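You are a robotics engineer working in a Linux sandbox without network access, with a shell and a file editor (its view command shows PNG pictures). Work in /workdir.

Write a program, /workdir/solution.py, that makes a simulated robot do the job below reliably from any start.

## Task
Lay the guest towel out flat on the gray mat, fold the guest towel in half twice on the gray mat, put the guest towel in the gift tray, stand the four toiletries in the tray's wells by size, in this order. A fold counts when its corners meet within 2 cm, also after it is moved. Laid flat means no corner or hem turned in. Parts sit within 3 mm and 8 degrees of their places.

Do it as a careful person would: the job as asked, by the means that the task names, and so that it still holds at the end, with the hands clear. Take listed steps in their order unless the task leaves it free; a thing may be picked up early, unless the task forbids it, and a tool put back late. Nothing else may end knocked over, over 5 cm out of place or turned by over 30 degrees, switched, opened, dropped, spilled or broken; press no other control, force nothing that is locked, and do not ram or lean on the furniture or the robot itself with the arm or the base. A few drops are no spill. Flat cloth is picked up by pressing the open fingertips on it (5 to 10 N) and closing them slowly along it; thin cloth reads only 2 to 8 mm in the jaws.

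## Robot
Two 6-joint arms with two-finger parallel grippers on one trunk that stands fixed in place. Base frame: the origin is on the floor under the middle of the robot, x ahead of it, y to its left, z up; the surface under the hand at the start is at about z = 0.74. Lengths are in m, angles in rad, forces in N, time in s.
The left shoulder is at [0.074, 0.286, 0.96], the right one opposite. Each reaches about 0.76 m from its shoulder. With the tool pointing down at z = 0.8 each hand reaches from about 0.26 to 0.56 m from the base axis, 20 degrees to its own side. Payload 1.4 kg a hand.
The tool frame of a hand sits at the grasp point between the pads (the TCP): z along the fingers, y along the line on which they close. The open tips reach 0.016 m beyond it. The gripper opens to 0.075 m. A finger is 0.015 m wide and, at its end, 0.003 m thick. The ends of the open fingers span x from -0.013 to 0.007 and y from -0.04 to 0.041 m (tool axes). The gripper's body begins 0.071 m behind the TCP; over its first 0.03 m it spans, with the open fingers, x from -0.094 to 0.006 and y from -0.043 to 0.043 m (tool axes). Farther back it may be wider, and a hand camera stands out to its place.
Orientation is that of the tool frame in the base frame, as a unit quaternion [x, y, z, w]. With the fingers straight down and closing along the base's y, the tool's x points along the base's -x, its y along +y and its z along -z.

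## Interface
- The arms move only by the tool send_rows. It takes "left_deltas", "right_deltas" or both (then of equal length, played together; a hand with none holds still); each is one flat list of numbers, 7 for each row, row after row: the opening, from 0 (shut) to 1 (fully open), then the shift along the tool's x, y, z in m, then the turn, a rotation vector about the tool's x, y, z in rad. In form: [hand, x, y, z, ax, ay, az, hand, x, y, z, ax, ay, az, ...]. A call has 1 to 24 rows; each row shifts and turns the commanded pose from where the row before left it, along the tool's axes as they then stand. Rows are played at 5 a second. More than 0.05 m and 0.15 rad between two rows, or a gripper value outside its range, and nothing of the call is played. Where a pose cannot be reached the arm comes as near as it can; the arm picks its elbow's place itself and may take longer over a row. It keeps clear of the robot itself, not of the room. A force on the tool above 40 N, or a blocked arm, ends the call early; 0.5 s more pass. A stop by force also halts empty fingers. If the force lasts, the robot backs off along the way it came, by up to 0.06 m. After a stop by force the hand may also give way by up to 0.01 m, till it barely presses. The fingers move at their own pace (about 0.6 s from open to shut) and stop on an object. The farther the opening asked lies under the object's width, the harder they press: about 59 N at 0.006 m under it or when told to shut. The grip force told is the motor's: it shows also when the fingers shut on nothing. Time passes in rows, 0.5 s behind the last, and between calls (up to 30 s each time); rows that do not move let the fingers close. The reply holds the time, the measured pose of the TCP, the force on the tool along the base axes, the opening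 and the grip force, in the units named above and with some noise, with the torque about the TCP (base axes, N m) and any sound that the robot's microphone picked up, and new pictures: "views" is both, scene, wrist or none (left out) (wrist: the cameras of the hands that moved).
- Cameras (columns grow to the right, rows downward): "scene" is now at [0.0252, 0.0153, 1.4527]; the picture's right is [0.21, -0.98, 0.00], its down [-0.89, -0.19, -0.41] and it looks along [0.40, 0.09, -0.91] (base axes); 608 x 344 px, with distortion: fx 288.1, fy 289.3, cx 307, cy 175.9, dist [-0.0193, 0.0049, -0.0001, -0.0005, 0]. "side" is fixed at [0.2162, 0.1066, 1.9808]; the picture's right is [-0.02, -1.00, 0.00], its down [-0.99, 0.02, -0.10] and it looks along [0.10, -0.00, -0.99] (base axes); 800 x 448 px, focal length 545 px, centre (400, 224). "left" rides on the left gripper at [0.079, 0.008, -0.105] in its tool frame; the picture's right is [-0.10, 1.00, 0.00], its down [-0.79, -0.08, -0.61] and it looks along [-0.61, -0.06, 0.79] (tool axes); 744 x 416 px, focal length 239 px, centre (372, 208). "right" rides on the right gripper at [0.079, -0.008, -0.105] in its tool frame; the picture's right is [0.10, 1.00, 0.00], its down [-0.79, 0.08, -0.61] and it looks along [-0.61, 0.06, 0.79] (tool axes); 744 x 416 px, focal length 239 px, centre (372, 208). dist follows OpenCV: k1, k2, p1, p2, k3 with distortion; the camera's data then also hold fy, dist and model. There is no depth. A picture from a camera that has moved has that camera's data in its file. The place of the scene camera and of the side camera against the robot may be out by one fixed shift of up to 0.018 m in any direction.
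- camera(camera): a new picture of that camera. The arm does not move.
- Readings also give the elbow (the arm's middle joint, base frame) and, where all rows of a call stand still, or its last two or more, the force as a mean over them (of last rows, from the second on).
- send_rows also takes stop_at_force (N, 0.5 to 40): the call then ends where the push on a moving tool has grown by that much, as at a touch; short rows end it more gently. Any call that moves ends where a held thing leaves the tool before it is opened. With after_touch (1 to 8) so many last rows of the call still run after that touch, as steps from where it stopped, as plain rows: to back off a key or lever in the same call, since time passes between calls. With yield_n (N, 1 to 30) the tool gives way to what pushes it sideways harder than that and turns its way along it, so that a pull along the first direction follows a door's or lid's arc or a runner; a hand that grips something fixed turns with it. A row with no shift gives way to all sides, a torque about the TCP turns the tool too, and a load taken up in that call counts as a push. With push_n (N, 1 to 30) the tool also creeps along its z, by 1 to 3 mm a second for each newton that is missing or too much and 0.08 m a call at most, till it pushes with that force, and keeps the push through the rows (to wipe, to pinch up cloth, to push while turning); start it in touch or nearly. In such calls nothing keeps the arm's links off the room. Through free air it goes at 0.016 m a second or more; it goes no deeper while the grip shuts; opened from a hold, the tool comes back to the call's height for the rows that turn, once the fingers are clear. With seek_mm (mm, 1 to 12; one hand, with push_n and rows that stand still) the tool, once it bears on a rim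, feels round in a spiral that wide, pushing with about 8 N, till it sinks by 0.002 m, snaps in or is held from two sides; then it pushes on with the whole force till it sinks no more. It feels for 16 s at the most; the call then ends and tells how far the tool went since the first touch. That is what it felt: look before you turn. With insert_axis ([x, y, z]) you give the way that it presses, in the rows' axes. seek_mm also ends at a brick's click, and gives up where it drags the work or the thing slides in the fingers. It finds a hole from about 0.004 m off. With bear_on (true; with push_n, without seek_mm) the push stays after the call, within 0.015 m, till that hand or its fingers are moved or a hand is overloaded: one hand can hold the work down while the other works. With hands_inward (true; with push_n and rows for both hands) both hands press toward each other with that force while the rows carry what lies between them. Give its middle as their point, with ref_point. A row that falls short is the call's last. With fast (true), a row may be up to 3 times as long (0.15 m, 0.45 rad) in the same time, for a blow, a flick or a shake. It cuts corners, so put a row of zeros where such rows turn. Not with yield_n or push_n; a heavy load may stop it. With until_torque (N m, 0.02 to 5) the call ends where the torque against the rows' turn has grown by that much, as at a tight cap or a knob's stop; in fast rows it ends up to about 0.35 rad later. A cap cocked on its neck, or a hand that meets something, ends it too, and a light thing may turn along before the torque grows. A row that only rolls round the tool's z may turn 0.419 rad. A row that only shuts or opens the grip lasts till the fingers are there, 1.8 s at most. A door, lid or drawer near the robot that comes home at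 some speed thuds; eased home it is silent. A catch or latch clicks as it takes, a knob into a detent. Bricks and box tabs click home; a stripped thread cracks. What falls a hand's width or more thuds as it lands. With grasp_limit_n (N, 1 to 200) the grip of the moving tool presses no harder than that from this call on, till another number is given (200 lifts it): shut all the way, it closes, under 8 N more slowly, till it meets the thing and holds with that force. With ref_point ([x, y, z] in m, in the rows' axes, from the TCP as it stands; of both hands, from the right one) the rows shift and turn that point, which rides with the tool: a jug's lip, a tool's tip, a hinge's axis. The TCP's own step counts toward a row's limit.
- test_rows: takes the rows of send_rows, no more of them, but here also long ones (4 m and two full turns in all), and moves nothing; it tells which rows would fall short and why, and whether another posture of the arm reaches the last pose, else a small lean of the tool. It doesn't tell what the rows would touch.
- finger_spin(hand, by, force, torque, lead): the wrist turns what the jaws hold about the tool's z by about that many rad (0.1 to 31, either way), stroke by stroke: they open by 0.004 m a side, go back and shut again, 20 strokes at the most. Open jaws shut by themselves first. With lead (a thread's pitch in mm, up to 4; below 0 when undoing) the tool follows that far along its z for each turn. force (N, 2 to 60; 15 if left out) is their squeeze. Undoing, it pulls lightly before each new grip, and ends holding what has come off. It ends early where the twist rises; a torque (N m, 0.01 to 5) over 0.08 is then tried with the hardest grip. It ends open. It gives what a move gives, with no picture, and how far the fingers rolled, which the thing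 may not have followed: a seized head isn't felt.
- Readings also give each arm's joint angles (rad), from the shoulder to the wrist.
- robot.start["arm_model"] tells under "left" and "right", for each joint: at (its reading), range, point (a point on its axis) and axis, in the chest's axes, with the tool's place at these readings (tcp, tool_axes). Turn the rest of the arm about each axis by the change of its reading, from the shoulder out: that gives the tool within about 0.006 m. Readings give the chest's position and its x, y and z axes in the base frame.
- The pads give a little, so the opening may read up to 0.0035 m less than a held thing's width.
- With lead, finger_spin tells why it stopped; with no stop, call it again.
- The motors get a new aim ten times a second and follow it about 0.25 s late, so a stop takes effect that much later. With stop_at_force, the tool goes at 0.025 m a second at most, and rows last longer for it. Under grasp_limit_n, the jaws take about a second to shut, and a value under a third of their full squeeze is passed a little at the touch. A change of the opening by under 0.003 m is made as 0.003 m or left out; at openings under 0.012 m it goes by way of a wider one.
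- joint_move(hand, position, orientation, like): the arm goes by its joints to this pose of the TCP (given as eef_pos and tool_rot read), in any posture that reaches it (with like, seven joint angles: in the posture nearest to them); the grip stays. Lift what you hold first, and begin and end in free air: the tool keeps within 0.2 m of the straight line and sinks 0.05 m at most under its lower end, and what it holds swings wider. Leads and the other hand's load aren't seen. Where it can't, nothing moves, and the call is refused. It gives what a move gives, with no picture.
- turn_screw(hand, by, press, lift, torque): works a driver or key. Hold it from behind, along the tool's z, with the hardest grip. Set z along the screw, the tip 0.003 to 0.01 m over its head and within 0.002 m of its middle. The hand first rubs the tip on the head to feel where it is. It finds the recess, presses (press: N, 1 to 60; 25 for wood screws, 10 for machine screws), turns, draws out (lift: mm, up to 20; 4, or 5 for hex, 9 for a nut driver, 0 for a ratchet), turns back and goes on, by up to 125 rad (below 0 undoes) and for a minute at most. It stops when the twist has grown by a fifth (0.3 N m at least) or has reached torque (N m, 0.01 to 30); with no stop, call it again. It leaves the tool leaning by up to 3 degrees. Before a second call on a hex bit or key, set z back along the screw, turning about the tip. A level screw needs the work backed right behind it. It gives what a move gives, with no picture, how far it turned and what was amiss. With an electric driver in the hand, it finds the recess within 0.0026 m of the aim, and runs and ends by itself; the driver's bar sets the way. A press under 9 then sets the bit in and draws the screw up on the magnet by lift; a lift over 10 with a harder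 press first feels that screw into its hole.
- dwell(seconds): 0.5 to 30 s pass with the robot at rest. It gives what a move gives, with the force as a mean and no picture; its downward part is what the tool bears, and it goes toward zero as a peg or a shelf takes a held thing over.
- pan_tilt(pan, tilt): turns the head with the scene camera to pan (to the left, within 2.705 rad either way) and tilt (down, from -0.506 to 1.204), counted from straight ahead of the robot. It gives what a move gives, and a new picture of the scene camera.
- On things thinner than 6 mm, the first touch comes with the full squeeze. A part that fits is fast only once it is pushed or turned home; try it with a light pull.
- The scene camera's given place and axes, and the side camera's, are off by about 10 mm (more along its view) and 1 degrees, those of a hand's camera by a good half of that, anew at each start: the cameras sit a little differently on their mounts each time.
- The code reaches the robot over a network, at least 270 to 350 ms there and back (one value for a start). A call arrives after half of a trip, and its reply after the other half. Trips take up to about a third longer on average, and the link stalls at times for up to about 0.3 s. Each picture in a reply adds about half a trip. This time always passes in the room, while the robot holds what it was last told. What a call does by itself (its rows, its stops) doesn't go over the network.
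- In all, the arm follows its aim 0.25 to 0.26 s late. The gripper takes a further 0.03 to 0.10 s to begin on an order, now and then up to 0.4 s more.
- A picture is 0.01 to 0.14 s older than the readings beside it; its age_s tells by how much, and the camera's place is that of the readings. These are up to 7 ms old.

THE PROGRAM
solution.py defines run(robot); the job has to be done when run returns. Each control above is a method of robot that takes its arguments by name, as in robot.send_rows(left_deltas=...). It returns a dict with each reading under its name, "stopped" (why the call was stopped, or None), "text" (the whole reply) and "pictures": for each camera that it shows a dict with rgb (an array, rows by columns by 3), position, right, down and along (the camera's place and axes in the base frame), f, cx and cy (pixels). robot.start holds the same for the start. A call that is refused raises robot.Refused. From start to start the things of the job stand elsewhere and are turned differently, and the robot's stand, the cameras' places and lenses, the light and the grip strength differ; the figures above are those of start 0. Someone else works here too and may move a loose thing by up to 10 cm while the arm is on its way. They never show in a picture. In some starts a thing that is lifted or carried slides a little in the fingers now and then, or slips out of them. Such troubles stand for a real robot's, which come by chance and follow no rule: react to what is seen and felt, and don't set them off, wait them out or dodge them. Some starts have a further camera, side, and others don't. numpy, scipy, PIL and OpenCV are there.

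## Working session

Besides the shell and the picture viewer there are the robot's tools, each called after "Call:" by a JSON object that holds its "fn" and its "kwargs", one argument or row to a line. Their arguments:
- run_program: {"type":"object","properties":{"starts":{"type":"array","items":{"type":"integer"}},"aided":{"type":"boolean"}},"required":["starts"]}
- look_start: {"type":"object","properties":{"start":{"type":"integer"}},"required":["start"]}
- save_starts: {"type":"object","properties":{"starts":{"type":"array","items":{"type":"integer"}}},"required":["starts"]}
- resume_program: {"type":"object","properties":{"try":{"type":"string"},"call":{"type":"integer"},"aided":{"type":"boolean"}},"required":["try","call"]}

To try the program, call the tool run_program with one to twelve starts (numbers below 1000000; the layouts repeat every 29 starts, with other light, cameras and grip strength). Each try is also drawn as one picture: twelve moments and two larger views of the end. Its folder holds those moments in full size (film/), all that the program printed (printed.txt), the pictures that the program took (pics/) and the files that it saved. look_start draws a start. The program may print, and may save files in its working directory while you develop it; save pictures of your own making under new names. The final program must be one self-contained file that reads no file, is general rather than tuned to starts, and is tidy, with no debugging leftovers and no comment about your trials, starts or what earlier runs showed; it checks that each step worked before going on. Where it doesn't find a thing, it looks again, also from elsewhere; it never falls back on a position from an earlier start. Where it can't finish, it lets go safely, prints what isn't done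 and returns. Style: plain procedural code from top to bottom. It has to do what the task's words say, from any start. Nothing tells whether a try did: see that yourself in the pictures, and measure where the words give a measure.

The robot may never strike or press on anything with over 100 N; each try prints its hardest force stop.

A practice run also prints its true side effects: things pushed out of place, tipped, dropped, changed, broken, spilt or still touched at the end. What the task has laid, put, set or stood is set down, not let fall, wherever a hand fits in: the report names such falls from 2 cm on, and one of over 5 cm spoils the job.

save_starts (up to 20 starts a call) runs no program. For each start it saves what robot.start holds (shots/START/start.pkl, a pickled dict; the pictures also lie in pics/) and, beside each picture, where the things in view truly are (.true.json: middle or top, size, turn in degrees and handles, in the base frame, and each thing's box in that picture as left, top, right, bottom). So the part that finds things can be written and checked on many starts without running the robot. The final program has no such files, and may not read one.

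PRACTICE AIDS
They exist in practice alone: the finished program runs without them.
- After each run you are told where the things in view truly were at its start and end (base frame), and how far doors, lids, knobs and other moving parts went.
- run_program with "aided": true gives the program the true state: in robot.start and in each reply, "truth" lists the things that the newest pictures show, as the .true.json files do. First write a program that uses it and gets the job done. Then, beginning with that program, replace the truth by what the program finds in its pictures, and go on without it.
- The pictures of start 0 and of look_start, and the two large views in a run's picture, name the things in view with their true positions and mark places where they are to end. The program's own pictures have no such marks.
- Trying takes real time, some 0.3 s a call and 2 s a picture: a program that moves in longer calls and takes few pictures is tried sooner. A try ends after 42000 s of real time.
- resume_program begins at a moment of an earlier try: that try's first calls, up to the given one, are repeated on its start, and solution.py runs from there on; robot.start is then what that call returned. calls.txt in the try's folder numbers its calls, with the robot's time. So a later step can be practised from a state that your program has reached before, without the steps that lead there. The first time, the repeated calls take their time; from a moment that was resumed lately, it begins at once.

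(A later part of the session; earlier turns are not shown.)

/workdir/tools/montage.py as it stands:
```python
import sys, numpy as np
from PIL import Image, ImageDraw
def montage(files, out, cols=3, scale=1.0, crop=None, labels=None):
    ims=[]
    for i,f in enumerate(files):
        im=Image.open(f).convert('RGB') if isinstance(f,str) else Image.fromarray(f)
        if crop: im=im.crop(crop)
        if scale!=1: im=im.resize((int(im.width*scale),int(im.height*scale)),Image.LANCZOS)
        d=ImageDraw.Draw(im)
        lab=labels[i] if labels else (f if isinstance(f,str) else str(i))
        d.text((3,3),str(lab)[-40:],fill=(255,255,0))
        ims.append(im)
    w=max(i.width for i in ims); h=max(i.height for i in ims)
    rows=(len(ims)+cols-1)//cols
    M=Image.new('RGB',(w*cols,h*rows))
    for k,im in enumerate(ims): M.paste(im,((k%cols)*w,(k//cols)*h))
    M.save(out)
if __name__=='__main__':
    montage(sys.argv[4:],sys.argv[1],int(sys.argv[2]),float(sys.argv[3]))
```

```bash
cd /workdir; cat src/i_fold.py
```

```text
# ---------------------------------------------------------------- folding

POISE = 0.028
STRIP_HALF, PACKET_HALF = np.array([0.185, 0.062]), np.array([0.101, 0.07])


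def turned_over(grip, corner, outward, inset, flap):
    """The grip as it lays its edge, turned over, on a corner that lies below; so much cloth unrolls from the fingers."""
    end = landing(corner - outward * inset, -grip["inward"], -grip["side"], flap, grip["layers"], MAT_TOP + LAYER * grip["layers"])
    return {**end, "corner": corner, "outward": outward, "tilt": grip["tilt"], "jaw": grip["jaw"] + 0.015}


def follow_edge(hand, end):
    """Shift an edge's place with the hem below it, as the slanted hand's camera has just seen that."""
    corner = edge_near(seen(hand), end["corner"], -end["inward"], end["outward"], MAT_TOP + 0.003)
    log("edge", end["corner"], corner, fingertip(hand))
    tw("hover")
    if corner is not None:
        end.update(spot=end["spot"] + corner - end["corner"], corner=corner)


def follow_corner(hand, end, limit):
    """Shift an edge's place with the corner below it, as the hand's camera has just seen that."""
    level = end["floor"] + 0.5 * (end["floor"] - MAT_TOP) - 0.002
    corner = corner_near(seen(hand), end["corner"], -end["inward"], end["outward"], level)
    log("far", hand, end["corner"], corner, (fingertip(hand)[:2] - (end["corner"] if corner is None else corner)) @ end["inward"], fingertip(hand)[2] - MAT_TOP)
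    if corner is not None and length(corner - end["corner"]) < limit:
        end.update(spot=end["spot"] + corner - end["corner"], corner=corner)


def follow_hem(ends, hands, limit, gap):
    """Let these hands follow their corners, and keep the two places a gap apart, so that the held hem isn't stretched."""
    for hand in hands:
        follow_corner(hand, ends[hand], limit)
    apart = ends["left"]["spot"] - ends["right"]["spot"]
    log("gap", length(apart) - gap)
    for hand, end in ends.items():
        end["spot"] = end["spot"] - SIDE[hand] * unit(apart) * (length(apart) - gap) / 2
    tw("hover")


def lay_on(ends, gap):
    """Line the held hem up with the corners below while the layers still slide on each other, then set it straight down."""
    follow_hem(ends, HANDS, 0.05, gap)
    for hand, end in ends.items():
        fit_turn(hand, end)
    for stop in ((0.034, 0.042, 0.3), (0.006, 0.058, 0.1)):
        if not carry({h: [hover(end, *stop)] * 3 for h, end in ends.items()}, 0.015, "wrist"):
            return False
        follow_hem(ends, HANDS, 0.018, gap)
    move({h: [clamp_step(end, 0.0, UP * POISE, 3)] for h, end in ends.items()})
    for k in range(3):
        goals = {h: clamp_step(end, 0.0, UP * POISE)[:2] for h, end in ends.items()}
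        off = {h: goal for h, goal in goals.items() if not k or length(goal[0] - measured(h)[0]) > 0.003}
        if not off or not correct(off, "wrist"):
            break
        follow_hem(ends, off, 0.018, gap)
    set_down(ends, POISE, 0.035)
    return True


def first_fold(rim):
    """Lift the near hem, which draws the far one within reach, and lay it on that."""
    near_left, near_right, _, _ = corners_of(rim)
    along = unit(near_left - near_right)
    ahead, grips, ends = -left_of(along), {}, {}

    def track_of(grip):
        return [hover(grip, *stop) for stop in ((0.0, 0.03, 0.3), (-0.02, 0.15, 0.2), (0.0, 0.11, 0.0), (0.04, 0.075, -0.3))]
    for hand, corner in (("right", near_right), ("left", near_left)):
        grips[hand] = clamp(corner - SIDE[hand] * along * INSET, ahead, -1, play=0.15)
        steady_tilt(hand, grips[hand], track_of)
    if not take(grips, rim):
        return False
    gap = length(fingertip("left") - fingertip("right")) - V["slack"]
    if not carry({h: track_of(grip) + track_of(grip)[-1:] for h, grip in grips.items()}, 0.025, "wrist"):
        return False
    for hand, grip in grips.items():
        outward, flap = SIDE[hand] * along, V["flap1"][hand] + 0.009 * (ramp(grip_width(hand), 0.0025, 0.0031) - 1)
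        ends[hand] = turned_over(grip, grip["spot"] + ahead * 0.135 + outward * INSET, outward, INSET + SIDE[hand] * V["glide"], flap)
    return lay_on(ends, gap)


def slant_for(hand, end, height, slope, most, jaw):
    """The largest cant with which a hand can set an edge down and slip out from under it, and what it then lacks in reach or room."""
    cants = np.arange(most, 0.25, -0.05)
    tip, (yaw, _, tilt) = hover(end, 0.0, height, 0.0)
    axes = grip_axes(np.column_stack([np.full(len(cants), yaw), end["side"] * cants, np.full(len(cants), tilt)]))
    lack = sum(shortfall(hand, tip + at(-end["inward"], slope) * out, axes, jaw) for out in np.linspace(0, way_out(end, slope), 5))
    return cants[lack.argmin()], lack.min()


def second_fold(rim):
    """Lay the strip's left end on its right one. The fingers roll over with it, so that its two layers stay together."""
    near_moves, _, stays, moves = corners_of(rim)
    along = unit(stays - moves)
    grip = clamp(moves + unit(near_moves - moves) * 0.027, along, -1, 0.05, 2, play=0.15)
    radius, high = (length(stays - moves) - 0.09) / 2, LONG / 2 - 0.045

    def track_of(grip):
        arc = ((0.7, 0.4), (1.1, 0.2), (1.5, 0.0), (1.85, -0.2), (2.15, -0.35))
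        return [hover(grip, 0.012, 0.035, 0.5)] + [hover(grip, radius * (1 - np.cos(a)), high * np.sin(a), cant) for a, cant in arc]
    log("fold2", steady_tilt("left", grip, track_of))
    track = track_of(grip)
    if not take({"left": grip}, rim, V["squeeze"]) or not carry({"left": track + track[-1:]}, 0.025, "wrist"):
        return False
    end = turned_over(grip, stays, left_of(along), 0.024 - V["across2"], 0.04 + V["short2"])
    follow_corner("left", end, 0.08)
    end["turn"] = grip["turn"] * [1, 1, 0]
    cant = slant_for("left", end, 0.016, 0.15, 0.95, 0.028)[0]
    if not carry({"left": [hover(end, 0.025, 0.075, 0.45)] * 2}, 0.015, "wrist"):
        return False
    follow_corner("left", end, 0.03)
    if not carry({"left": [hover(end, 0.004, 0.045, cant)] * 2}, 0.015, "wrist"):
        return False
    follow_edge("left", end)
    cant = slant_for("left", end, 0.016, 0.15, cant, 0.028)[0]
    move({"left": [air_step("left", *hover(end, 0.0, 0.027, cant), rows=3)]})
    for k in range(3):
        goal = air_step("left", *hover(end, 0.0, 0.027, cant))[:2]
        if k and length(goal[0] - measured("left")[0]) < 0.003 or not correct({"left": goal}, "wrist"):
            break
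        follow_edge("left", end)
    tw("held2")
    slip_out("left", end, 0.011, 0.15, 0.012)
    return True


# ---------------------------------------------------------------- carrying the folded towel

def packet_grip(make, pose, half, side, floor):
    """A grip on the folded towel's open end; its frame's x runs to that end, and the corners lie to the left."""
    grip = make(from_frame(half - [0, V["inset3"]], pose), -ray(pose[2]), side, V["depth3"], 4, play=0.1, floor=floor)
    if floor > MAT_TOP:
        grip["jaw"] = grip["depth"] + 0.008
    return {**grip, "pose": pose, "hang": 2 * half[0] - grip["depth"] - 0.01, "cant": V["cant3"], "force": V["force3"]}


def laying_packet(end):
    """The track that brushes the hanging packet down, and slants the fingers so that they can slip out."""
    hang, cant = end["hang"], end["cant"]
    return laying(end, hang, V["drag3"])[:2] + [hover(end, hang + V["drag3"] - 0.08, hang - 0.05, 0.7 * cant), hover(end, 0.0, 0.03, cant)]


def strain(hand, grip):
    """What a grip on all layers costs a hand: it holds them best upright, within easy reach."""
    out = grip["spot"] - arm_base(hand)
    return fit_turn(hand, grip) + 3 * abs(grip["turn"][1]) + 3 * max(length(out) - 0.42, 0) + 0.1 * abs(wrap(grip["yaw"] - heading(out)))


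def landing_strain(hand, end):
    """Choose the hand's tilt and cant for laying the packet down and the slope at which it leaves; tells what they cost."""
    options = []
    for tilt in (0.0, 0.12, -0.12, 0.25, -0.25):
        for slope in (0.45, 0.75, 1.1):
            cant, lack = slant_for(hand, {**end, "turn": (end["yaw"], tilt, 0.0)}, 0.02, slope, end["cant"], 0.036)
            options.append((4 * abs(tilt) + 6 * max(0.72 - cant, 0) + 0.6 * (slope - 0.45) + 10 * (lack > 0) + lack, tilt, cant, slope))
    cost, tilt, cant, slope = min(options)
    end.update(turn=np.array([end["yaw"], tilt, 0.0]), cant=cant, slope=slope)
    if cost < 12:
        cost += max(eased(hand, tip, wish, 0.008)[1] for tip, wish in laying_packet(end))
    return cost + 2 * max(length(end["spot"] - arm_base(hand)) - 0.42, 0)


def landings(half, goals, floor):
    """For each hand and each side of its jaws, the cheapest way to lay the packet down at one of the goals."""
    found = []
    for hand in HANDS:
        for side in (1, -1):
            ends = [packet_grip(landing, goal, half, side, floor) for goal in goals]
            costs = [landing_strain(hand, end) for end in ends]
            found.append((min(costs), hand, ends[np.argmin(costs)]))
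    log("landings", [(round(float(c), 2), h, e["side"], round(float(e["cant"]), 2), round(float(e["pose"][2]), 2)) for c, h, e in found])
    return sorted(found, key=lambda option: option[0])


def plan_carry(pose, half, options):
    """The cheapest way from a pose to one of the landings: its cost, the hand, and the two grips."""
    plans = []
    for cost, hand, end in options:
        grip = packet_grip(clamp, pose, half, end["side"], ground(pose[:2]))
        plans.append((cost + strain(hand, grip), hand, grip, end))
    return min(plans, key=lambda plan: plan[0])


def tray_poses(half):
    """The two ways in which the folded towel can lie in the tray's compartment, with the spare length at its open end.

    They allow for the way it hangs aslant from a grip near its corners."""
    middle = from_frame(COMPARTMENT, state["tray"])
    lead = np.array([0.004 - np.clip(0.107 - half[0], 0, 0.015), V["aside3"]])
    return [np.append(from_frame(lead, np.append(middle, lie)), lie + V["yaw3"]) for lie in state["tray"][2] + np.array([0.5, -0.5]) * np.pi]


def handy_pose(pose, half, options):
    """A pose on the mat, near this one, from which the folded towel goes best to one of the landings, and what that costs."""
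    found = [(np.inf, pose)]
    for turned in -np.array([0.5, 0.65, 0.8, 1.0, 1.15]) * np.pi:
        goals = [np.append(spot, state["place"][2] + turned) for spot in from_frame(plan_grid(0.03, (0.08, -0.16), (0.18, 0.15)).reshape(-1, 2), state["place"])]
        edges = np.array([from_frame(box_points([*-half, 0], [*half, 0], (5, 5, 1))[:, :2], goal) for goal in goals])
        free = (room_around(edges).min(1) > 0.035) & (box_distance(in_frame(edges, state["mat"]), MAT).max(1) < -0.01)
        for cost, hand, end in options[:2]:
            grips = [packet_grip(clamp, goal, half, end["side"], MAT_TOP) for goal in np.array(goals)[free]]
            prices = [3 * max(length(grip["spot"] - arm_base(hand)) - 0.4, 0) + 3 * max(0.3 - grip["spot"][0], 0) + length(grip["pose"][:2] - pose[:2])
                      + 0.1 * abs(wrap(grip["pose"][2] - pose[2])) for grip in grips]
            found += [(cost + prices[k] + strain(hand, grips[k]), grips[k]["pose"]) for k in np.argsort(prices)[:12:3]]
    log("handy", min(found, key=lambda option: option[0]))
    return min(found, key=lambda option: option[0])[::-1]


def follow_tray(end):
    """Shift a landing in the tray with the tray, if the head's picture shows that it has been moved."""
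    before, tray = state["tray"], tray_near(without_load(look("scene")))
    log("tray now", None if tray is None else tray - before)
    if tray is not None and 0.015 < length(tray[:2] - before[:2]) < 0.13 and abs(wrap(tray[2] - before[2])) < 0.5:
        note_tray(tray)
        turned = wrap(tray[2] - before[2])
        end.update(spot=from_frame(in_frame(end["spot"], before), tray), inward=ray(heading(end["inward"]) + turned), turn=end["turn"] + [turned, 0, 0])


def carry_packet(rim, hand, grip, end):
    """Hang the folded towel up by all its layers at its open end, and lay it down as the end grip tells."""
    log("carry", hand, grip["side"], grip["turn"], end["turn"], end["cant"], end["slope"], end["pose"])
    if not take({hand: grip}, rim, V["squeeze3"]):
        return False
    tw("nipped")
    hang, (top, wish) = end["hang"], laying_packet(end)[0]
    passed = np.linspace(grip["spot"] + grip["inward"] * 0.8 * hang, top[:2], 20)
    under = [solid[3] for solid in state["solids"].values() if box_distance(in_frame(passed, solid[0]), solid[1]).min() < 0.13]
    high = max(max(under + [MAT_TOP]) + hang + 0.04, top[2])
    stops = (0.005, 0.04, 0.6), (0.25 * hang, 0.7 * hang, 0.4), (0.7 * hang, hang + 0.02, 0.2), (0.8 * hang, high - grip["floor"], 0.0)
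    if not carry({hand: [hover(grip, *stop) for stop in stops]}, 0.03):
        return False
    first, places = aimed_angles(hand), sweep(hand, aimed_tip(hand), at(top, high), 4)
    if not carry({hand: [(place, first + (unwound(hand, top, wish) - first) * k / 4) for k, place in enumerate(places)]}, 0.04):
        return False
    if end["floor"] > MAT_TOP:
        follow_tray(end)
    track = laying_packet(end)
    if not carry({hand: track[:1] * 4}, 0.03, DEV_BOTH):
        return False
    tw("over4")
    if not carry({hand: track}, 0.022):
        return False
    settle({hand: air_step(hand, *track[-1])[:2]}, 0.004, 1)
    slip_out(hand, end, 0.013, end["slope"], V["widen3"])
    state["open"] = heading(-end["inward"])
    return True
```

```bash
cd /workdir; cat src/l_main.py src/x19.py src/dev.py
```

```text
# ---------------------------------------------------------------- the job

def look_around():
    """Learn how the robot stands, and where mat, tray, board and toiletries are; returns whether the mat and the tray showed."""
    if not any(survey() and state["tray"] is not None for _ in range(3)):
        return False
    note_tray(state["tray"])
    for view in other_views():
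        board = find_board(view, state["tray"])
        if board is not None:
            state["solids"]["board"] = board, BOARD_HALF, 0.0, BOARD_TOP
            break
    return True


def folded_outline(size, facing, thick):
    """The folded towel's rim, pose and half size, and whether it is a rectangle of about this size."""
    rim, _ = towel_outline(thick)
    pose, half = packet_pose(rim, facing)
    log("packet", pose, half, round(area(rim) / (4 * half.prod()), 2))
    return rim, pose, half, np.abs(half - size).max() < 0.016 and area(rim) > 3.3 * half.prod()


def stack_span(stack):
    """How far apart the corners that a look has shown lie; a top layer that isn't smooth may hide more."""
    return np.inf if stack is None or stack[1] < 0.8 else widest(stack[0])


def packet_stack(pose, half):
    return peek_at_stack(from_frame(half, pose), ray(pose[2] + np.array([0, np.pi / 2])), ground(pose[:2]) + 0.018)


def packet_home():
    """The pose at which the left hand opens the folded towel best."""
    place = state["place"]
    return np.append(from_frame([0.085, max(0.29 - place[1], -0.07)], place), place[2] - np.pi / 2)


def push_packet(pose, goal):
    if slide(pose[:2], goal[:2] - pose[:2], wrap(goal[2] - pose[2])):
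        state["open"] = goal[2]; state["expect"] = goal


def fold_once(lies):
    """Lay the towel flat and fold it in half. Like the steps that follow, this returns how the towel then lies."""
    take_stock(set())
    state["place"] = work_place()
    rim = lay_flat(lies)
    log("FLAT" if rim is not None else "NOT FLAT"); dev_variant(1)
    return "anyhow" if rim is None else "halved" if first_fold(rim) else "unhandy"


def fold_again():
    """Push the strip to where the left hand folds it best, check its corners, and fold it a second time."""
    place = state["place"]
    for pushed in (False, True):
        rim, _, _, regular = folded_outline(STRIP_HALF, place[2] - np.pi / 2, 0.008)
        dev_strip()
        near_left, near_right, far_right, far_left = corners = corners_of(rim)
        state["corners"] = far_left
        if not regular:
            return "askew"
        spare = MAT[1] - 0.012 - in_frame(corners, state["mat"])[:, 1].max()
        leftward = np.clip(max(0.2 - far_right[1], 0.06 - room_around(corners).min()), 0, 0.12)
        shift = from_frame([np.clip(-in_frame(near_left, place)[0], -0.04, 0.03), min(leftward, spare)], place) - place[:2]
        if pushed or length(shift) < 0.025:
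            break
        slide((near_left + far_left) / 2 + unit(far_right - far_left) * 0.06, shift)
    along = unit(far_right - far_left)
    for near, far, outward in ((near_right, far_right, along), (near_left, far_left, -along)) if spent() < 0.75 else ():
        stack = peek_at_stack(far, np.array([left_of(along), outward]), MAT_TOP + 0.009)
        log("STRIP", round(length(far - near), 4), round(stack_span(stack), 4))
        if length(far - near) > V["width1"] or stack is not None and stack_span(stack) > V["meet1"]:
            return "askew"
    state["open"] = heading(along); dev_variant(2)
    return "folded" if second_fold(rim) else "halved"


def check_fold():
    """See whether the corners meet on the mat; a top layer that falls short is first stroked out."""
    for stroked in (False, True):
        _, pose, half, regular = folded_outline(PACKET_HALF, state["open"], 0.016)
        tw("after stroke" if stroked else "fold2")
        state["corners"] = from_frame(half, pose)
        if not regular:
            return "halved"
        stack = packet_stack(pose, half)
        log("FOLD", round(stack_span(stack), 4), stack)
        dev_oblique(pose, half)
        if stack_span(stack) < V["meet2"] or spent() > 0.75:
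            return "ready"
        if stroked or stack_span(stack) > 0.04 or stack[0][0, 0] > stack[0][:, 0].max() - 0.012:
            break
        stroke("left", from_frame(half - [0.12, 0.028], pose), from_frame(half - [-0.005, 0.028], pose), 0.027)
    return "askew"


def put_in_tray():
    """Carry the folded towel into the tray; where it lies awkwardly for that, it is first pushed and turned on the mat."""
    take_stock(set()); dev_variant(3)
    for pushed in (False, True):
        rim, pose, half, regular = folded_outline(PACKET_HALF, state["open"], 0.016)
        if not regular:
            return "anyhow"
        if pushed: tw("after slide")
        options = landings(half, tray_poses(half), FLOOR)
        cost, hand, grip, end = plan_carry(pose, half, options)
        log("plan", round(cost, 2), round(options[0][0], 2))
        goal, better = (pose, cost) if pushed or cost < options[0][0] + 0.8 else handy_pose(pose, half, options)
        if better > cost - 0.4:
            break
        push_packet(pose, goal)
    state["expect"] = end["pose"]
    return "in the tray" if cost < 16 and carry_packet(rim, hand, grip, end) else "folded"


def check_in_tray():
    """See whether the towel lies within the tray's compartment with its corners together; if they aren't, take it out again."""
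    for pushed in (False, True):
        rim, pose, half, regular = folded_outline(PACKET_HALF, state["open"], 0.016)
        tw("after nudge" if pushed else "after tray")
        if not regular or ground(pose[:2]) < FLOOR:
            return "anyhow"
        local = in_frame(rim, state["tray"]) - COMPARTMENT
        low, high = np.percentile(local, [2, 98], axis=0)
        log("lies", in_frame(pose, state["expect"]), wrap(pose[2] - state["expect"][2]), low + COMPARTMENT_HALF, COMPARTMENT_HALF - high)
        out = np.maximum(high, -low) > COMPARTMENT_HALF + 0.004
        if pushed or not out.any():
            break
        slide(pose[:2], from_frame(-out.astype(float) * (low + high) / 2, state["tray"]) - state["tray"][:2])
    stack = packet_stack(pose, half)
    log("TRAY", round(stack_span(stack), 4), stack)
    dev_oblique(pose, half)
    if stack_span(stack) < V["meet3"]:
        return "done"
    if spent() > 0.75:
        return "uneven"
    goals = [packet_home() + change for change in ([0, 0, 0], [0.04, 0, -np.pi / 2], [0.04, -0.06, -np.pi / 2])]
    goals = [goal for goal in goals if room_around(goal[:2]) > 0.11] or goals[:1]
    cost, hand, grip, end = plan_carry(pose, half, landings(half, goals, MAT_TOP))
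    state["expect"] = end["pose"]
    state["corners"] = from_frame(half, end["pose"])
    return "anyhow" if cost > 16 else "askew" if carry_packet(rim, hand, grip, end) else "in the tray"


def fold_towel():
    """Work the towel from step to step, going back where one hasn't worked; returns how it lies in the end."""
    steps = {"halved": fold_again, "folded": check_fold, "ready": put_in_tray, "in the tray": check_in_tray}
    lies, passed = "heaped", []
    while lies not in ("done", "uneven") and spent() < 1:
        if dev_stop(lies): break
        if lies in steps and passed.count(lies) < 3:
            passed.append(lies)
            lies = steps[lies]()
        else:
            lies, passed = fold_once("askew" if lies in steps else lies), []
        log("STATE", lies)
        let_go()
    return lies


def do_job():
    """Do the steps in their order; returns what isn't done."""
    if not look_around():
        return "the mat or the tray wasn't found, so nothing is done"
    state["berth"] = 0.015
    lies = fold_towel()
    if lies not in ("done", "uneven"):
        return "the towel isn't folded and in the tray, and the toiletries aren't in their wells"
    state["berth"], state["solids"]["towel"] = 0.0, None
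    note_tray(state["tray"])
    undone = [f"the {name} isn't in its well" for name in stand_toiletries()]
    return ", ".join(["the folded towel's corners don't meet"] * (lies == "uneven") + undone)


def run(robot):
    begin(robot)
    try:
        undone = do_job()
    except (robot.Refused, LookupError) as trouble:
        undone = f"the job was given up ({trouble})"
    let_go()
    park(HANDS)
    print("Not done: " + undone if undone else "Done.")

DEV_VIEWS,DEV_SCENE,DEV_BOTH=None,None,None
V=dict(limit=6000,end=900,brush=0.024,slack=0.008,glide=0.002,flap1=dict(left=0.034,right=0.0365),width1=0.134,meet1=0.0165,
       squeeze=5.5,across2=-0.010,short2=0.006,meet2=0.026,
       inset3=0.045,depth3=0.05,cant3=0.75,force3=6.5,drag3=0.01,squeeze3=12,widen3=0.02,meet3=0.0,aside3=-0.011,yaw3=0.05)
COUNT={}
def now(): return state['reply']['time_s']
def fake(): return 'fake' in os.getcwd()
def spent(): return 1.01*(now()>V['end'])
def dev_stop(lies): return False
def dev_strip(): tw('fold1')
def dev_stack(found,corner,axes,cost): tw('peek'); log('stack',None if found is None else (np.round(corner+found[0]@axes,4).tolist(),round(float(found[1]),2)),axes.tolist(),round(cost,2))
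def dev_oblique(pose,half):
    floor=ground(pose[:2])
    for tag,target,eyes in (('out',half-0.005,((0.1,0.1,0.135),(0.08,0.08,0.135),(0.1,0.1,0.17))),('crease',half*[1,-1]-[0.02,-0.005],((0.0,-0.005,0.18),(0.0,-0.005,0.21)))):
        options=[]
        for hand in HANDS:
            for k,eye in enumerate(eyes):
                goal,cost=peek_pose(hand,at(from_frame(target+eye[:2],pose),floor+eye[2]),at(from_frame(target,pose),floor+0.012))
                options.append((cost+0.5*k+2*length(from_frame(target,pose)-arm_base(hand))+0.3*(hand=='right'),hand,goal))
        cost,hand,goal=min(options,key=lambda o:o[0])
        if cost<12:
            park([o for o in HANDS if o!=hand])
            if travel({hand:goal},JAW,'wrist'): tw('oblique'); log('OBL',tag,hand,round(cost,2),pose.tolist(),half.tolist(),floor)
def dev_variant(stage):
    v=startno()//29%12; k=COUNT[stage]=COUNT.get(stage,v-1)+1
    if stage==2: V.update(across2=(-0.009,-0.013)[(k+v//2)%2])
    if stage==3: V.update(force3=(6.5,10)[k//2%2],squeeze3=(12,200)[k%2])
    if stage<4: log(V)
real_look_around,job=look_around,run
def look_around():
    if fake(): survey(); truth_solids(); return True
    ok=real_look_around(); log('survey',ok,state.get('mat'),state.get('tray'),true_thing('gift tray'),state['solids'].get('board')); state['late']=V['end']+60
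    return ok
if 'fake' in os.getcwd():
    def take_stock(s): return s
def run(robot):
    try: job(Spy(robot))
    except Exception:
        import traceback; log('ERROR',traceback.format_exc()); print(traceback.format_exc()[-300:])

# ---- DEV
import os, pickle, time as _time
np.set_printoptions(precision=4,suppress=True,linewidth=200)
def startno(): return int(os.getcwd().split('start')[-1].split('_')[0])
def log(*a):
    with open('log.txt','a') as f: print(f"[{state['reply']['time_s']:.0f}]" if state else '',*a,file=f)
class Spy:
    def __init__(s,robot):
        os.makedirs('pics',exist_ok=True); s.r=robot; s.start=robot.start; s.Refused=robot.Refused; s.seen=set(os.listdir('pics')); s.n=0; s.t0=_time.time(); s.truth=robot.start.get('truth'); s.known={}; s.note(s.truth)
        s.rec('start',{},robot.start,sorted(f for f in s.seen if f.endswith('png')))
    def note(s,t):
        for th in (t if isinstance(t,list) else t['things']) if t else []:
            if 'centre' in th: s.known[th['name']]=th
    def rec(s,name,kw,r,files):
        d={k:v for k,v in r.items() if k!='pictures'}
        d['pictures']={c:{k:v for k,v in p.items() if k!='rgb'} for c,p in (r.get('pictures') or {}).items()}
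        with open('trace.pkl','ab') as f: pickle.dump(dict(n=s.n,call=name,kw=kw,reply=d,files=files,real=_time.time()-s.t0,aim=dict(state.get('aim',{})),mount=dict(state.get('mount',{})),st={k:state.get(k) for k in ('error','head','cast','mat','mount','tray','solids','things')}),f)
    def __getattr__(s,name):
        fn=getattr(s.r,name)
        def call(**kw):
            r=fn(**kw); s.n+=1
            now=set(os.listdir('pics')); files=sorted(f for f in now-s.seen if f.endswith('png')); s.seen=now
            s.rec(name,kw,r,files)
            if r.get('truth'): s.truth=r['truth']; s.note(s.truth)
            hs=[h for h in HANDS if h+'_deltas' in kw]
            with open('log.txt','a') as f:
                print(f"  #{s.n} t={r.get('time_s')} real={_time.time()-s.t0:.0f} {name}",{k:(len(v)//7 if 'deltas' in k else v) for k,v in kw.items()},
                  *[f"{h[0]} {r[h+'_eef_pos']} F{r[h+'_ft_force']} w{r[h+'_grip_width']} g{r[h+'_finger_force']}" for h in hs if h+'_eef_pos' in r],(r.get('stopped') or '')[:90],['NOTE '+l[:170] for l in r['text'].split('\n') if 'out of reach' in l or 'leant' in l or 'sound' in l or 'thud' in l] or '',files,file=f)
            return r
        return call
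def true_thing(name): return state['robot'].known.get(name)
def tw(tag=''):
    T=true_thing('guest towel')
    if T is None: log(tag,'no towel'); return state.get('T')
    c=np.array(T['own_corners']); state['T']=c
    log(tag,'TOWEL',c.tolist(),'open',T['lies_open'],'top',T['top_z'],'edges',np.round(np.linalg.norm(c-np.roll(c,-1,0),axis=1),3),'diag',np.round(np.linalg.norm(c[:2]-c[2:],axis=1),3))
    return c
def truth_solids():
    t,b=true_thing('gift tray'),true_thing('black prep board')
    if t: state['tray']=np.array([*t['centre'][:2],np.radians(t['yaw'])]); state['solids'].update(tray_solids(state['tray']))
    state['solids']['board']=(np.array([*b['centre'][:2],np.radians(b['yaw']+90)]) if b else state['mat']+[-0.01,-0.28,0],BOARD_HALF,0,BOARD_TOP)
    for k in ['hand cream pot','bath salts tube','rose oil vial','balm stick']:
        t=true_thing(k)
        if t: state['solids'][k]=(np.array([*t['centre'][:2],0]),np.zeros(2),max(t['size'][:2])/2,t['foot_top_z'][1])
def next_job():
    import json,fcntl
    with open('/workdir/tmp/queue.json','r+') as f:
        fcntl.flock(f,fcntl.LOCK_EX); q=json.load(f); job=q.pop(0); f.seek(0); f.truncate(); json.dump(q,f)
    return job
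def restore(run):
    t=state['reply']['time_s']; tr=[]
    with open(f'/workdir/runs/{run}/trace.pkl','rb') as f:
        while True:
            try: tr.append(pickle.load(f))
            except EOFError: break
    k=min(range(len(tr)-1),key=lambda k:abs((tr[k]['reply'].get('time_s') or -9)-t))
    state.update({a:b for a,b in tr[k+1]['st'].items() if b is not None}); state['aim']=tr[k+1]['aim']
    state['sent']={h:reading_for(h,*state['aim'][h]) for h in HANDS}
    state['jaw']={h:(0.0 if grip_width(h)<0.015 else min(grip_width(h),JAW)) for h in HANDS}
    for e in tr[:k+1]: state['robot'].note(e['reply'].get('truth'))
    log('restored',run,tr[k]['n'],t,tr[k]['reply']['time_s'])
def play(legs,**k):
    return move({h:[l[h] for l in legs] for h in legs[0]},**k)
NAMES={'pot':'hand cream pot','tube':'bath salts tube','vial':'rose oil vial','balm':'balm stick'}
def off_truth(name,foot,axes):
    t=true_thing(NAMES[name])
    return 'no truth' if t is None else f"off {np.round((foot+axes[:,2]*TOILETRIES[name][4]/2-t['centre'])*1000,1)} tilt {np.degrees(np.arccos(min(axes[2,2],1))):.0f}/{t['tilt']}"
def truth_in_well(name):
    t,y=true_thing(NAMES[name]),true_thing('gift tray')
    if t is None or y is None: return 'no truth'
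    return f"TRUE {np.round((t['centre'][:2]-from_frame([WELL_LINE,WELLS[name][0]],np.array([*y['centre'][:2],np.radians(y['yaw'])])))*1000,1)} z {t['foot_top_z'][0]} tilt {t['tilt']}"
def true_pair(a,b):
    if state.get('T') is None: return '??'
    return ''.join('ABCD'[d.argmin()] if d.min()<0.02 else '-' for d in [length(state['T'][:,:2]-p) for p in (a,b)])
def dev_late(): return state['reply']['time_s']>state.get('late',1e9)
```

```bash
cd /workdir; cat src/g_towel.py; sed -n 1,155p src/f_hand.py
```

```text
# ---------------------------------------------------------------- seeing the towel

LONG, SHORT, CLOTH_TOP = 0.376, 0.258, 0.745


def cloth(view):
    glare = (view["rgb"][..., 2] > 245) * (view["yellow"] < -0.04)
    return ramp(np.maximum(-view["yellow"], 2.6 * view["red"] * glare), 0.12, 0.22) * (view["red"] > -0.05) * ~view["hidden"]


def outline(view, centre, size, cell, z=CLOTH_TOP):
    """The rim of the largest patch of cloth around a place, anticlockwise, and which of its points are really seen."""
    grid = plan_grid(cell, centre - size, centre + size)
    pixels = project(view, at(grid, z))
    mask = grown(grown(sample(cloth(view), pixels) > 0.5, 1), -1)
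    rims = cv2.findContours(mask.astype(np.uint8), cv2.RETR_EXTERNAL, cv2.CHAIN_APPROX_NONE)[0]
    rim = max(rims, key=cv2.contourArea)[:, 0, ::-1] if rims else []
    if len(rim) * cell < 0.08:
        return None, None
    blind = sample(view["hidden"], pixels, 1.0) > 0
    blind[[0, -1]] = blind[:, [0, -1]] = True
    points, shown = grid[rim[:, 0], rim[:, 1]], ~grown(blind, 3)[rim[:, 0], rim[:, 1]]
    run = np.append(0, np.cumsum(length(np.roll(points, -1, 0) - points)))
    even = np.searchsorted(run, np.arange(0, run[-1], 0.002)) % len(points)
    points, shown = points[even], shown[even]
    return (points, shown) if area(points) > 0 else (points[::-1], shown[::-1])


def area(rim):
    return 0.5 * (left_of(rim) * np.roll(rim, -1, 0)).sum()


def bends(rim, span):
    """Which way an anticlockwise rim runs on and back from each of its points, and the angle within."""
    onward, back = unit(np.roll(rim, -span, 0) - rim), unit(np.roll(rim, span, 0) - rim)
    return onward, back, np.arctan2((left_of(onward) * back).sum(1), (onward * back).sum(1)) % (2 * np.pi)


def tips(rim, shown):
    """The rim's pointed places: where, their angle, and which way the rim runs on from them and back."""
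    span = min(16, len(rim) // 5)
    angle = bends(rim, span)[2]
    sharpest = (angle == ndimage.minimum_filter1d(angle, span, mode="wrap")) & (angle < 2.3) & shown
    found = []
    for k in np.nonzero(sharpest)[0]:
        around = np.roll(rim, span + 2 - k, 0)[:2 * span + 5]
        on, back = unit(around[-3:].mean(0) - around[span + 5:span + 8].mean(0)), unit(around[:3].mean(0) - around[span - 3:span].mean(0))
        nose = around[span - 3:span + 8]
        found.append(dict(at=nose[np.argmin(nose @ (on + back))], angle=angle[k], index=k, on=on, back=back))
    return found


def towel_outline(thick=0.004):
    """The rim of the towel, which lies so thick, and which of its points are really seen; looks from elsewhere if it has to."""
    for view in other_views():
        rim, shown = outline(view, state["mat"][:2], 0.6, 0.002, MAT_TOP + thick)
        if rim is not None:
            floor = ground(rim.mean(0))
            return (rim, shown) if floor == MAT_TOP else outline(view, state["mat"][:2], 0.6, 0.002, floor + thick)
    raise LookupError("the towel is not to be seen")


def drift(view, rim, spot, size, z=CLOTH_TOP):
    """How far a hand camera sees the cloth around a spot shifted from this rim; None where they don't match."""
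    near, shown = outline(view, spot, size + 0.03, 0.0015, z)
    near = [] if near is None else near[shown & (length(near - spot) < size)]
    if len(near) < 15:
        return None
    tree, shift = cKDTree(np.vstack([rim, (rim + np.roll(rim, 1, 0)) / 2])), np.zeros(2)
    for cell, blur in ((0.003, 0.005), (0.0005, 0.003)):
        shifts = shift + plan_grid(cell, [-6 * cell] * 2, [6.5 * cell] * 2).reshape(-1, 2)
        match = np.exp(-0.5 * (tree.query(near - shifts[:, None])[0] / blur) ** 2).mean(1)
        shift = shifts[np.argmax(match - (length(shifts) / 0.05) ** 2)]
    return shift if match.max() > 0.35 else None


def bow(rim, a, b):
    """How far the rim strays from the straight line between two of its points."""
    first, last = (np.argmin(length(rim - p)) for p in (a, b))
    between = np.roll(rim, -first, 0)[:(last - first) % len(rim) + 1]
    return np.abs((between - a) @ left_of(unit(b - a))).max()


def corners_of(rim):
    """Where the sides of a four-sided rim meet: near left, near right, far right, far left."""
    angle = wrap(np.radians(cv2.minAreaRect(rim.astype(np.float32))[2]), np.pi / 2)
    corners = []
    for k in np.argmax(rim @ ray(angle + np.pi * np.array([0.75, 1.25, 1.75, 0.25])).T, 0):
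        around = np.roll(rim, -k, 0)
        sides = [cv2.fitLine(part.astype(np.float32), cv2.DIST_L2, 0, 1e-4, 1e-4)[:, 0] for part in (around[7:35], around[-34:-6])]
        normals = np.array([left_of(side[:2]) for side in sides])
        square = abs(np.linalg.det(normals)) > 0.7
        corners.append(np.linalg.solve(normals, [n @ side[2:] for n, side in zip(normals, sides)]) if square else rim[k])
    return np.array(corners, float)


def unevenness(rim, shown, size):
    """How far the rim is from a rectangle of this size (ahead, sideways); 1 is the limit."""
    corners = corners_of(rim)
    after = np.roll(corners, -1, 0)
    sides = length(after - corners) - np.tile(size[::-1] - 0.007, 2)
    diagonals = length(corners[:2] - corners[2:]) - length(size - 0.007)
    cut = cKDTree(rim).query(corners)[0]
    bows = [bow(rim, a, b) for a, b in zip(corners, after)]
    return np.array([np.abs(sides).max() / 0.015, np.abs(diagonals).max() / 0.018, cut.max() / 0.0088, max(bows) / 0.016, 2.0 * (~shown).any()])


def corner_near(view, guess, ahead, outward, z):
    """Where a hand camera sees the corner that points ahead and outward, near a guess; None if it doesn't."""
    rim, shown = outline(view, guess, 0.09, 0.0015, z)
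    if rim is None or not shown.any():
        return None
    a, b = ((rim[shown] - guess) @ np.column_stack([ahead, outward])).T
    tip = np.argmax(a + 0.6 * b)
    hem = a[(np.abs(b - b[tip] + 0.025) < 0.017) & (np.abs(a - a[tip]) < 0.012)]
    side = b[(np.abs(a - a[tip] + 0.017) < 0.01) & (np.abs(b - b[tip]) < 0.01)]
    return guess + ahead * np.median(hem) + outward * np.median(side) if min(len(hem), len(side)) > 3 else None


def edge_near(view, guess, ahead, outward, z):
    """Like corner_near, for a corner that is hidden: by the hem that runs up to it."""
    rim, shown = outline(view, guess - outward * 0.04, 0.09, 0.0015, z)
    a, b = ((rim[shown] - guess) @ np.column_stack([ahead, outward])).T if rim is not None else np.zeros((2, 0))
    on = (np.abs(a) < 0.035) & (np.abs(b + 0.047) < 0.035)
    if on.sum() < 12:
        return None
    a, b = a[on], b[on]
    slope = ((a - a.mean()) * (b - b.mean())).sum() / (((b - b.mean()) ** 2).sum() + 0.002)
    return guess + ahead * np.median(a - slope * b)


def packet_pose(rim, expected):
    """The middle and heading of a four-sided rim, the heading nearest to an expected one, and half its length and width."""
    angle = expected + wrap(np.radians(cv2.minAreaRect(rim.astype(np.float32))[2]) - expected, np.pi / 2)
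    low, high = np.percentile(in_frame(rim, np.array([0.0, 0.0, angle])), [2, 98], axis=0)
    return np.append(from_frame((low + high) / 2, np.array([0.0, 0.0, angle])), angle), (high - low) / 2


def steps_along(light):
    """How sharply a picture changes from row to row, along the straight piece that shows it best."""
    v, u = np.meshgrid(np.arange(-14, 15), np.arange(-14, 15))
    found = []
    for slope in np.linspace(-0.6, 0.6, 11):
        across, along = u * np.cos(slope) + v * np.sin(slope), v * np.cos(slope) - u * np.sin(slope)
        odd = across * np.exp(-0.5 * (across / 1.2) ** 2 - 0.5 * (along / 6) ** 2)
        found.append(np.abs(cv2.filter2D(light, -1, (2 * odd / np.abs(odd).sum()).astype(np.float32))))
    return np.max(found, 0)


def corner_stack(view, guess, axes, z):
    """The top layer's corner and those that stick out from under it, along two outward axes, and how smooth the top is.

    None if the picture doesn't show them."""
    cell = 0.00075
    grid = plan_grid(cell, (-0.085, -0.085), (0.04, 0.04))
    pixels = project(view, at(guess + grid @ axes, z))
    on, blind = grown(grown(sample(cloth(view), pixels) > 0.5, 2), -2), sample(view["hidden"], pixels, 1.0) > 0
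    if blind[length(grid + 0.008) < 0.02].any() or on.mean() < 0.15:
        return None
    light = sample(view["light"], pixels)
    steps = steps_along(light), steps_along(light.T.copy()).T
    strength = np.maximum(*steps)
    limit = max(0.012, 3 * np.percentile(strength[on], 25))
    labels = ndimage.label(grown(on & (strength < limit), -1))[0]
    top = labels == 1 + np.bincount(labels[(grid < -0.025).all(-1)], minlength=2)[1:].argmax()
    i, j = np.unravel_index(np.argmax(np.where(top, grid.sum(-1), -1)), top.shape)
    runs = steps[0][i:, max(j - 4, 0):j + 1].mean(1), steps[1][max(i - 4, 0):i + 1, j:].mean(0)
    corner = grid[i, j] + cell * np.array([np.argmax((run > limit) & (run >= np.roll(run, -1))) for run in runs])
    inner = (np.abs(grid - corner + 0.028) < 0.02).all(-1) & ~grown(blind, 8)
    rim = max(cv2.findContours(grown(grown(on, -1), 1).astype(np.uint8), cv2.RETR_EXTERNAL, cv2.CHAIN_APPROX_NONE)[0], key=len)
    rim = grid[rim[:, 0, 1], rim[:, 0, 0]]
    rim = rim if area(rim) > 0 else rim[::-1]
    onward, back, angle = bends(rim, 7)
    sharp = (angle == ndimage.minimum_filter1d(angle, 7, mode="wrap")) & (angle < 2.15) & ((onward + back).max(1) < 0.2)
    outer = np.vstack([rim[sharp & (rim > -0.045).all(1)], rim[np.argmax(rim.sum(1))]])
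    return np.vstack([corner + [0.0012, 0.0], outer - 0.001]), top[inner].sum() / max(inner.sum(), 300)


def widest(points):
    return length(points[:, None] - points).max()


def peek_at_stack(corner, axes, z):
    """Look down on stacked corners with a hand's camera; returns what corner_stack tells, or None."""
    middle, options = corner - 0.01 * axes.sum(0), []
    for hand in [h for h in HANDS if length(middle - arm_base(h)) < 0.68]:
        for extra, eye in ((0.0, (0.02, 0.02, 0.16)), (0.5, (0.02, 0.02, 0.19)), (0.6, (-0.01, 0.03, 0.17)), (0.6, (0.03, -0.01, 0.17))):
            goal, cost = peek_pose(hand, at(middle + eye[:2] @ axes, z + eye[2]), at(middle, z))
            options.append((cost + extra + 2 * length(middle - arm_base(hand)) + 0.3 * (hand == "right"), hand, goal))
    for cost, hand, goal in sorted(options, key=lambda option: option[0])[:4]:
        park([other for other in HANDS if other != hand])
        if cost < 12 and travel({hand: goal}, JAW, "wrist"):
            found = corner_stack(seen(hand), corner, axes, z)
            dev_stack(found, corner, axes, cost)
            if found:
                return found
    return None


# ---------------------------------------------------------------- room for the hands

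PLATE_EDGE, PLATE_TOP, PLATE_HALF = 0.16, 0.875, 0.45
SAFE, ROLL = 0.875, 1.95
EASES = np.stack(np.meshgrid([0, 0.12, -0.12, 0.25, -0.25, 0.45, -0.45, 0.7, -0.7], np.arange(-18, 19) * 0.08,
                             np.arange(-18, 19) * 0.08), -1).reshape(-1, 3)


def grip_axes(angles):
    """Tool axes from yaw, cant (the fingers lean along their closing line) and tilt (they lean toward the yaw)."""
    return Rotation.from_euler("ZXY", np.asarray(angles, float) * [1, 1, -1] + [0, 0, np.pi]).as_matrix()


def grip_angles(R):
    yaw, cant, rest = Rotation.from_matrix(R).as_euler("ZXY")
    return np.array([yaw, cant, wrap(np.pi - rest)])


def box_points(low, high, count):
    grid = np.stack(np.meshgrid(*[np.linspace(a, b, n) for a, b, n in zip(low, high, count)], indexing="ij"), -1)
    return grid[((grid == low) | (grid == high)).any(-1)]


def hand_points(hand, jaw):
    """Points on the fingers, the gripper's body, the camera and the wrist, in the tool frame."""
    along = np.linspace(0.15, 1, 6)[:, None, None]
    base = box_points([-0.06, 0, -0.06], [0.013, 0.026, -0.06], (4, 2, 1))
    tip = np.column_stack([np.interp(base[:, 0], [-0.06, 0.013], [-0.007, 0.007]), base[:, 1] / 8, np.full(len(base), TIP)])
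    finger = np.vstack([(tip + along * (base - tip)).reshape(-1, 3), [-0.09, 0.028, -0.06]]) + [0, jaw / 2, 0]
    camera = box_points([-0.012, -0.012, -0.018], [0.018, 0.012, 0.012], (2, 2, 2)) @ turn([0, 0.66, 0])
    camera = np.vstack([camera, np.outer([0.3, 0.6], [-0.09, 0, 0.02])]) + [0.088, 0.009 * SIDE[hand], -0.116]
    ring = at(ray(np.arange(8) * np.pi / 4) * 0.04, 0.0) + WRIST * [1, 1, 0]
    return np.vstack([finger, finger * [1, -1, 1], box_points([-0.097, -0.046, -0.105], [0.009, 0.046, -0.069], (5, 5, 2)),
                      camera, ring - UP * 0.13, ring - UP * 0.17, ring - UP * 0.21])


def clearance(points, without=()):
    """How far points are from the table, the robot's plate and all that stands on the table."""
    x, z = points[..., 0], points[..., 2]
    gap = np.minimum(z - MAT_TOP, np.maximum(x - PLATE_EDGE, np.maximum(z - PLATE_TOP, np.abs(points[..., 1]) - PLATE_HALF)))
    for name, (pose, half, rounding, top) in state["solids"].items():
        low = z < top + 0.02
        if name not in without and low.any():
            beside = box_distance(in_frame(points[low], pose), half) - rounding - state["berth"] * (rounding > 0)
            gap[low] = np.minimum(gap[low], np.maximum(beside, z[low] - top))
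    return gap


def shortfall(hand, tips, axes, jaw=0.0, without=()):
    """By how much fingertip poses miss the arm's reach or the room that the hand needs; zero where they don't."""
    places = tips - axes[..., 2] * TIP
    lack = np.maximum(1 - reach_margin(hand, places, axes) / 0.09, 0)
    tried = np.argsort(lack, kind="stable")[:np.clip((lack == 0).sum(), 12, 300)]
    points = hand_points(hand, jaw)
    room = clearance(places[tried, None] + points @ axes[tried].transpose(0, 2, 1), without)
    lack += 20
    lack[tried] += np.maximum(np.minimum(0.007, (TIP - points[:, 2]) * 0.1) - room, 0).max(-1) / 0.003 - 20
    return np.where(lack < 1e-9, 0.0, lack)


def cheapest(options, cost, lack_of):
    """The cheapest option that lacks nothing, and its cost; failing that, the nearest one, at a cost above 10."""
    best = None, np.inf
    for part in filter(len, np.split(np.argsort(cost), [1, 40, 300, 1200, 4000])):
        lack = lack_of(options[part])
        price = np.where(lack > 0, 10 + lack + 0.1 * cost[part], cost[part])
        if price.min() < best[1]:
            best = options[part[price.argmin()]], price.min()
        if best[1] < 10:
            break
    return best


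def eased(hand, tip, wish, jaw=0.0, without=()):
    """The angles nearest to the wished ones that reach and room allow at a fingertip place, and their cost."""
    yaw = bearing(hand, tip) + np.clip(wrap(wish[0] - bearing(hand, tip)), -ROLL, ROLL)
    options = np.array([yaw, wish[1], wish[2]]) + EASES
    cost = length(EASES * [1.2, 0.45, 1]) + 5 * (np.abs(options[:, 1]) > 1.45)
    return cheapest(options, cost, lambda angles: shortfall(hand, tip, grip_axes(angles), jaw, without))


def tip_step(tip, R, jaw=None, rows=1):
    return step(np.asarray(tip) - R[:, 2] * TIP, R, jaw, rows)


def air_step(hand, tip, wish, jaw=None, rows=1):
    angles = eased(hand, tip, wish, state["jaw"][hand] if jaw is None else jaw)[0]
    return tip_step(tip, grip_axes(angles), jaw, rows)


def aimed_tip(hand):
    p, R = state["aim"][hand]
    return p + R[:, 2] * TIP


def unwound(hand, tip, angles):
    """The angles with the yaw as the wrist has to turn to it."""
    return np.array([bearing(hand, tip) + wrap(angles[0] - bearing(hand, tip)), angles[1], angles[2]])


def aimed_angles(hand):
    return unwound(hand, aimed_tip(hand), grip_angles(state["aim"][hand][1]))


def sweep(hand, start, end, count):
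    """Evenly spaced places from one to another that keep round the arm's own base."""
    run = np.linspace(0, 1, count + 1)
    turned, out = (a + (b - a) * run for a, b in zip(*[(bearing(hand, p), length(p[:2] - arm_base(hand))) for p in (start, end)]))
    return at(arm_base(hand) + ray(turned) * out[:, None], start[2] + (end[2] - start[2]) * run)


def way(hand, tip, wish, jaw=None):
    """A path over everything on the table to a fingertip place."""
    start, first, last = aimed_tip(hand), aimed_angles(hand), unwound(hand, tip, wish)
    near = length(tip[:2] - start[:2]) < 0.04 and abs(last[0] - first[0]) < 0.3
    places = sweep(hand, *(at(p, max(p[2], 0 if near else SAFE)) for p in (start, tip)), 4)
    path = [air_step(hand, place, first + (last - first) * k / 4, jaw if k == 4 else None) for k, place in enumerate(places)]
    return path + [air_step(hand, tip, wish, jaw)]


def travel(goals, jaw=None, views=None):
    """Take hands to their goals (fingertip place and wished angles) by way of a safe height."""
    rest = [step(rows=3 if views else 1)]
    there = move({h: way(h, np.asarray(tip, float), wish, jaw) + rest for h, (tip, wish) in goals.items()}, 0.09, views)
    for hand in goals:
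        (p, R), (sent_p, sent_R) = reading(hand), state["sent"][hand]
        if length(p - sent_p) > 0.014 or length(turn_vector(R @ sent_R.T)) > 0.05:
            state["sent"][hand], state["aim"][hand] = (p, R), measured(hand)
    return there


def park(hands):
    """Take hands out of the way and of the head's view: together, and where that fails, one after the other."""
    for group in [hands] + [[hand] for hand in hands] * 2:
        away = [h for h in group if length(state["aim"][h][0] - PARK[h][0]) > 0.03]
        if away:
            travel({h: (PARK[h][0] - UP * TIP, grip_angles(PARK[h][1])) for h in away}, JAW)


def peek_pose(hand, eye, target):
    """The fingertip place and angles with which a hand's camera shows a target from a place, and their cost."""
    eye = at(eye, max(eye[2], (PLATE_TOP + 0.05) * (eye[0] < PLATE_EDGE + 0.06)))
    angles = np.stack(np.meshgrid(bearing(hand, eye) + np.linspace(-1.9, 1.9, 27), np.linspace(-0.9, 0.9, 7),
                                  np.linspace(-0.6, 1.0, 17)), -1).reshape(-1, 3)
    axes = grip_axes(angles)
    sight = (target - eye) @ axes
    tips = eye - axes @ [0.079, 0.008 * SIDE[hand], -0.105 - TIP]
    ahead, aside = np.arctan2(-sight[:, 0], sight[:, 2]), np.abs(sight[:, 1] / length(sight))
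    cost = 8 * np.maximum(np.abs(ahead - 0.5) - 0.28, 0) + 2 * aside ** 2 + 8 * ramp(ahead, 0.3, 0.45) * np.maximum(aside - 0.08, 0)
    cost += np.abs(angles - aimed_angles(hand) * [1, 0, 0]) @ [0.1, 0.5, 0.2]
    cost += 20 * (tips[:, 2] - np.abs(axes[:, 2, 1]) * JAW / 2 < target[2] + 0.028)
    best, price = cheapest(np.arange(len(cost)), cost, lambda k: shortfall(hand, tips[k], axes[k], JAW))
    return (tips[best], angles[best]), price
```

```bash
cd /workdir; cat tools/fl.py; ls runs | grep ^033; for r in runs/033_*; do echo $r $(grep -E 'STATE|FLAT' $r/log.txt | grep -vE '^  #' | sed 's/STATE //' | tr '\n' ' ' | cut -c1-420); done
```

```text
# fl.py RUN_START t0 t1 : plan-view-free montage of scene looks during flattening, with what was done after each
import sys,re
sys.path.insert(0,'/workdir/tools')
from montage import montage
from PIL import Image
import numpy as np
run,t0,t1=sys.argv[1],float(sys.argv[2]),float(sys.argv[3]); fs,labs=[],[]; last=None
for l in open(f'/workdir/runs/{run}/log.txt'):
    if l.startswith('  #'):
        f=re.findall(r"'(\d+_scene\.png)'",l)
        if f: last=f'/workdir/runs/{run}/pics/'+f[-1]
        continue
    m=re.match(r'\[(\d+)\] (\w+)(.*)',l)
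    if not m or not t0<=int(m[1])<=t1: continue
    if m[2]=='look':
        fs.append(last); labs.append(m[1]+' open'+re.search(r'open (\S+)',l)[1]); print('\n'+labs[-1],end=' ')
    elif m[2]=='pair': print('pair',*m[3].split()[:3],end='; ')
    elif m[2]=='closed': print(m[3].split()[0][0]+'w%.1f'%(1000*float(re.search(r'\] ([\d.]+)',m[3])[1])),end=' ')
    elif m[2]=='stretch': print('lack%.1f'%(100*float(m[3].split()[1])),end=' ')
    elif m[2] in('anchor','spread','MISS','LOST','FLAT','anew'): print(m[2],end=' ')
    elif m[2]=='drift' and 'None' in m[3]: print('nodrift',end=' ')
print()
if len(sys.argv)>4: montage(fs,sys.argv[4],5,1.0,crop=(110,20,470,290),labels=labs)
033_start3481
033_start3511
033_start3542
033_start3573
033_start3603
033_start3634
033_start3665
033_start3695
033_start3726
033_start3757
033_start3788
033_start3818
runs/033_start3481 [187] FLAT [232] halved [258] askew [937] NOT FLAT [937] anyhow
runs/033_start3511 [157] FLAT [201] halved [269] folded [310] ready [355] in the tray [409] askew [527] FLAT [572] halved [598] askew [939] NOT FLAT [939] anyhow
runs/033_start3542 [368] FLAT [417] halved [442] askew [761] FLAT [805] halved [832] askew [922] NOT FLAT [922] anyhow
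runs/033_start3573 [160] FLAT [205] halved [233] askew [390] FLAT [434] halved [502] folded [516] ready [562] in the tray [644] askew [911] NOT FLAT [911] anyhow
runs/033_start3603 [236] FLAT [281] halved [348] folded [362] ready [407] in the tray [461] askew [818] FLAT [862] halved [888] askew [932] NOT FLAT [932] anyhow
runs/033_start3634 [161] FLAT [206] halved [273] folded [287] ready [334] in the tray [409] askew [616] FLAT [661] halved [729] folded [743] ready [791] in the tray [867] askew [914] NOT FLAT [914] anyhow
runs/033_start3665 [209] FLAT [250] halved [277] askew [904] NOT FLAT [904] anyhow
runs/033_start3695 [136] FLAT [181] halved [230] folded [243] ready [288] in the tray [343] askew [771] FLAT [815] halved [878] folded [892] ready [936] in the tray
runs/033_start3726 [161] FLAT [204] halved [269] folded [282] askew [914] NOT FLAT [914] anyhow
runs/033_start3757 [161] FLAT [206] halved [234] askew [796] FLAT [842] halved [908] folded
runs/033_start3788 [163] FLAT [210] halved [233] askew [476] FLAT [522] halved [590] folded [603] ready [670] in the tray [692] anyhow [906] NOT FLAT [906] anyhow
runs/033_start3818 [213] FLAT [261] halved [327] folded [341] ready [386] in the tray [458] askew [752] FLAT [798] halved [862] folded [875] ready [921] in the tray
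```

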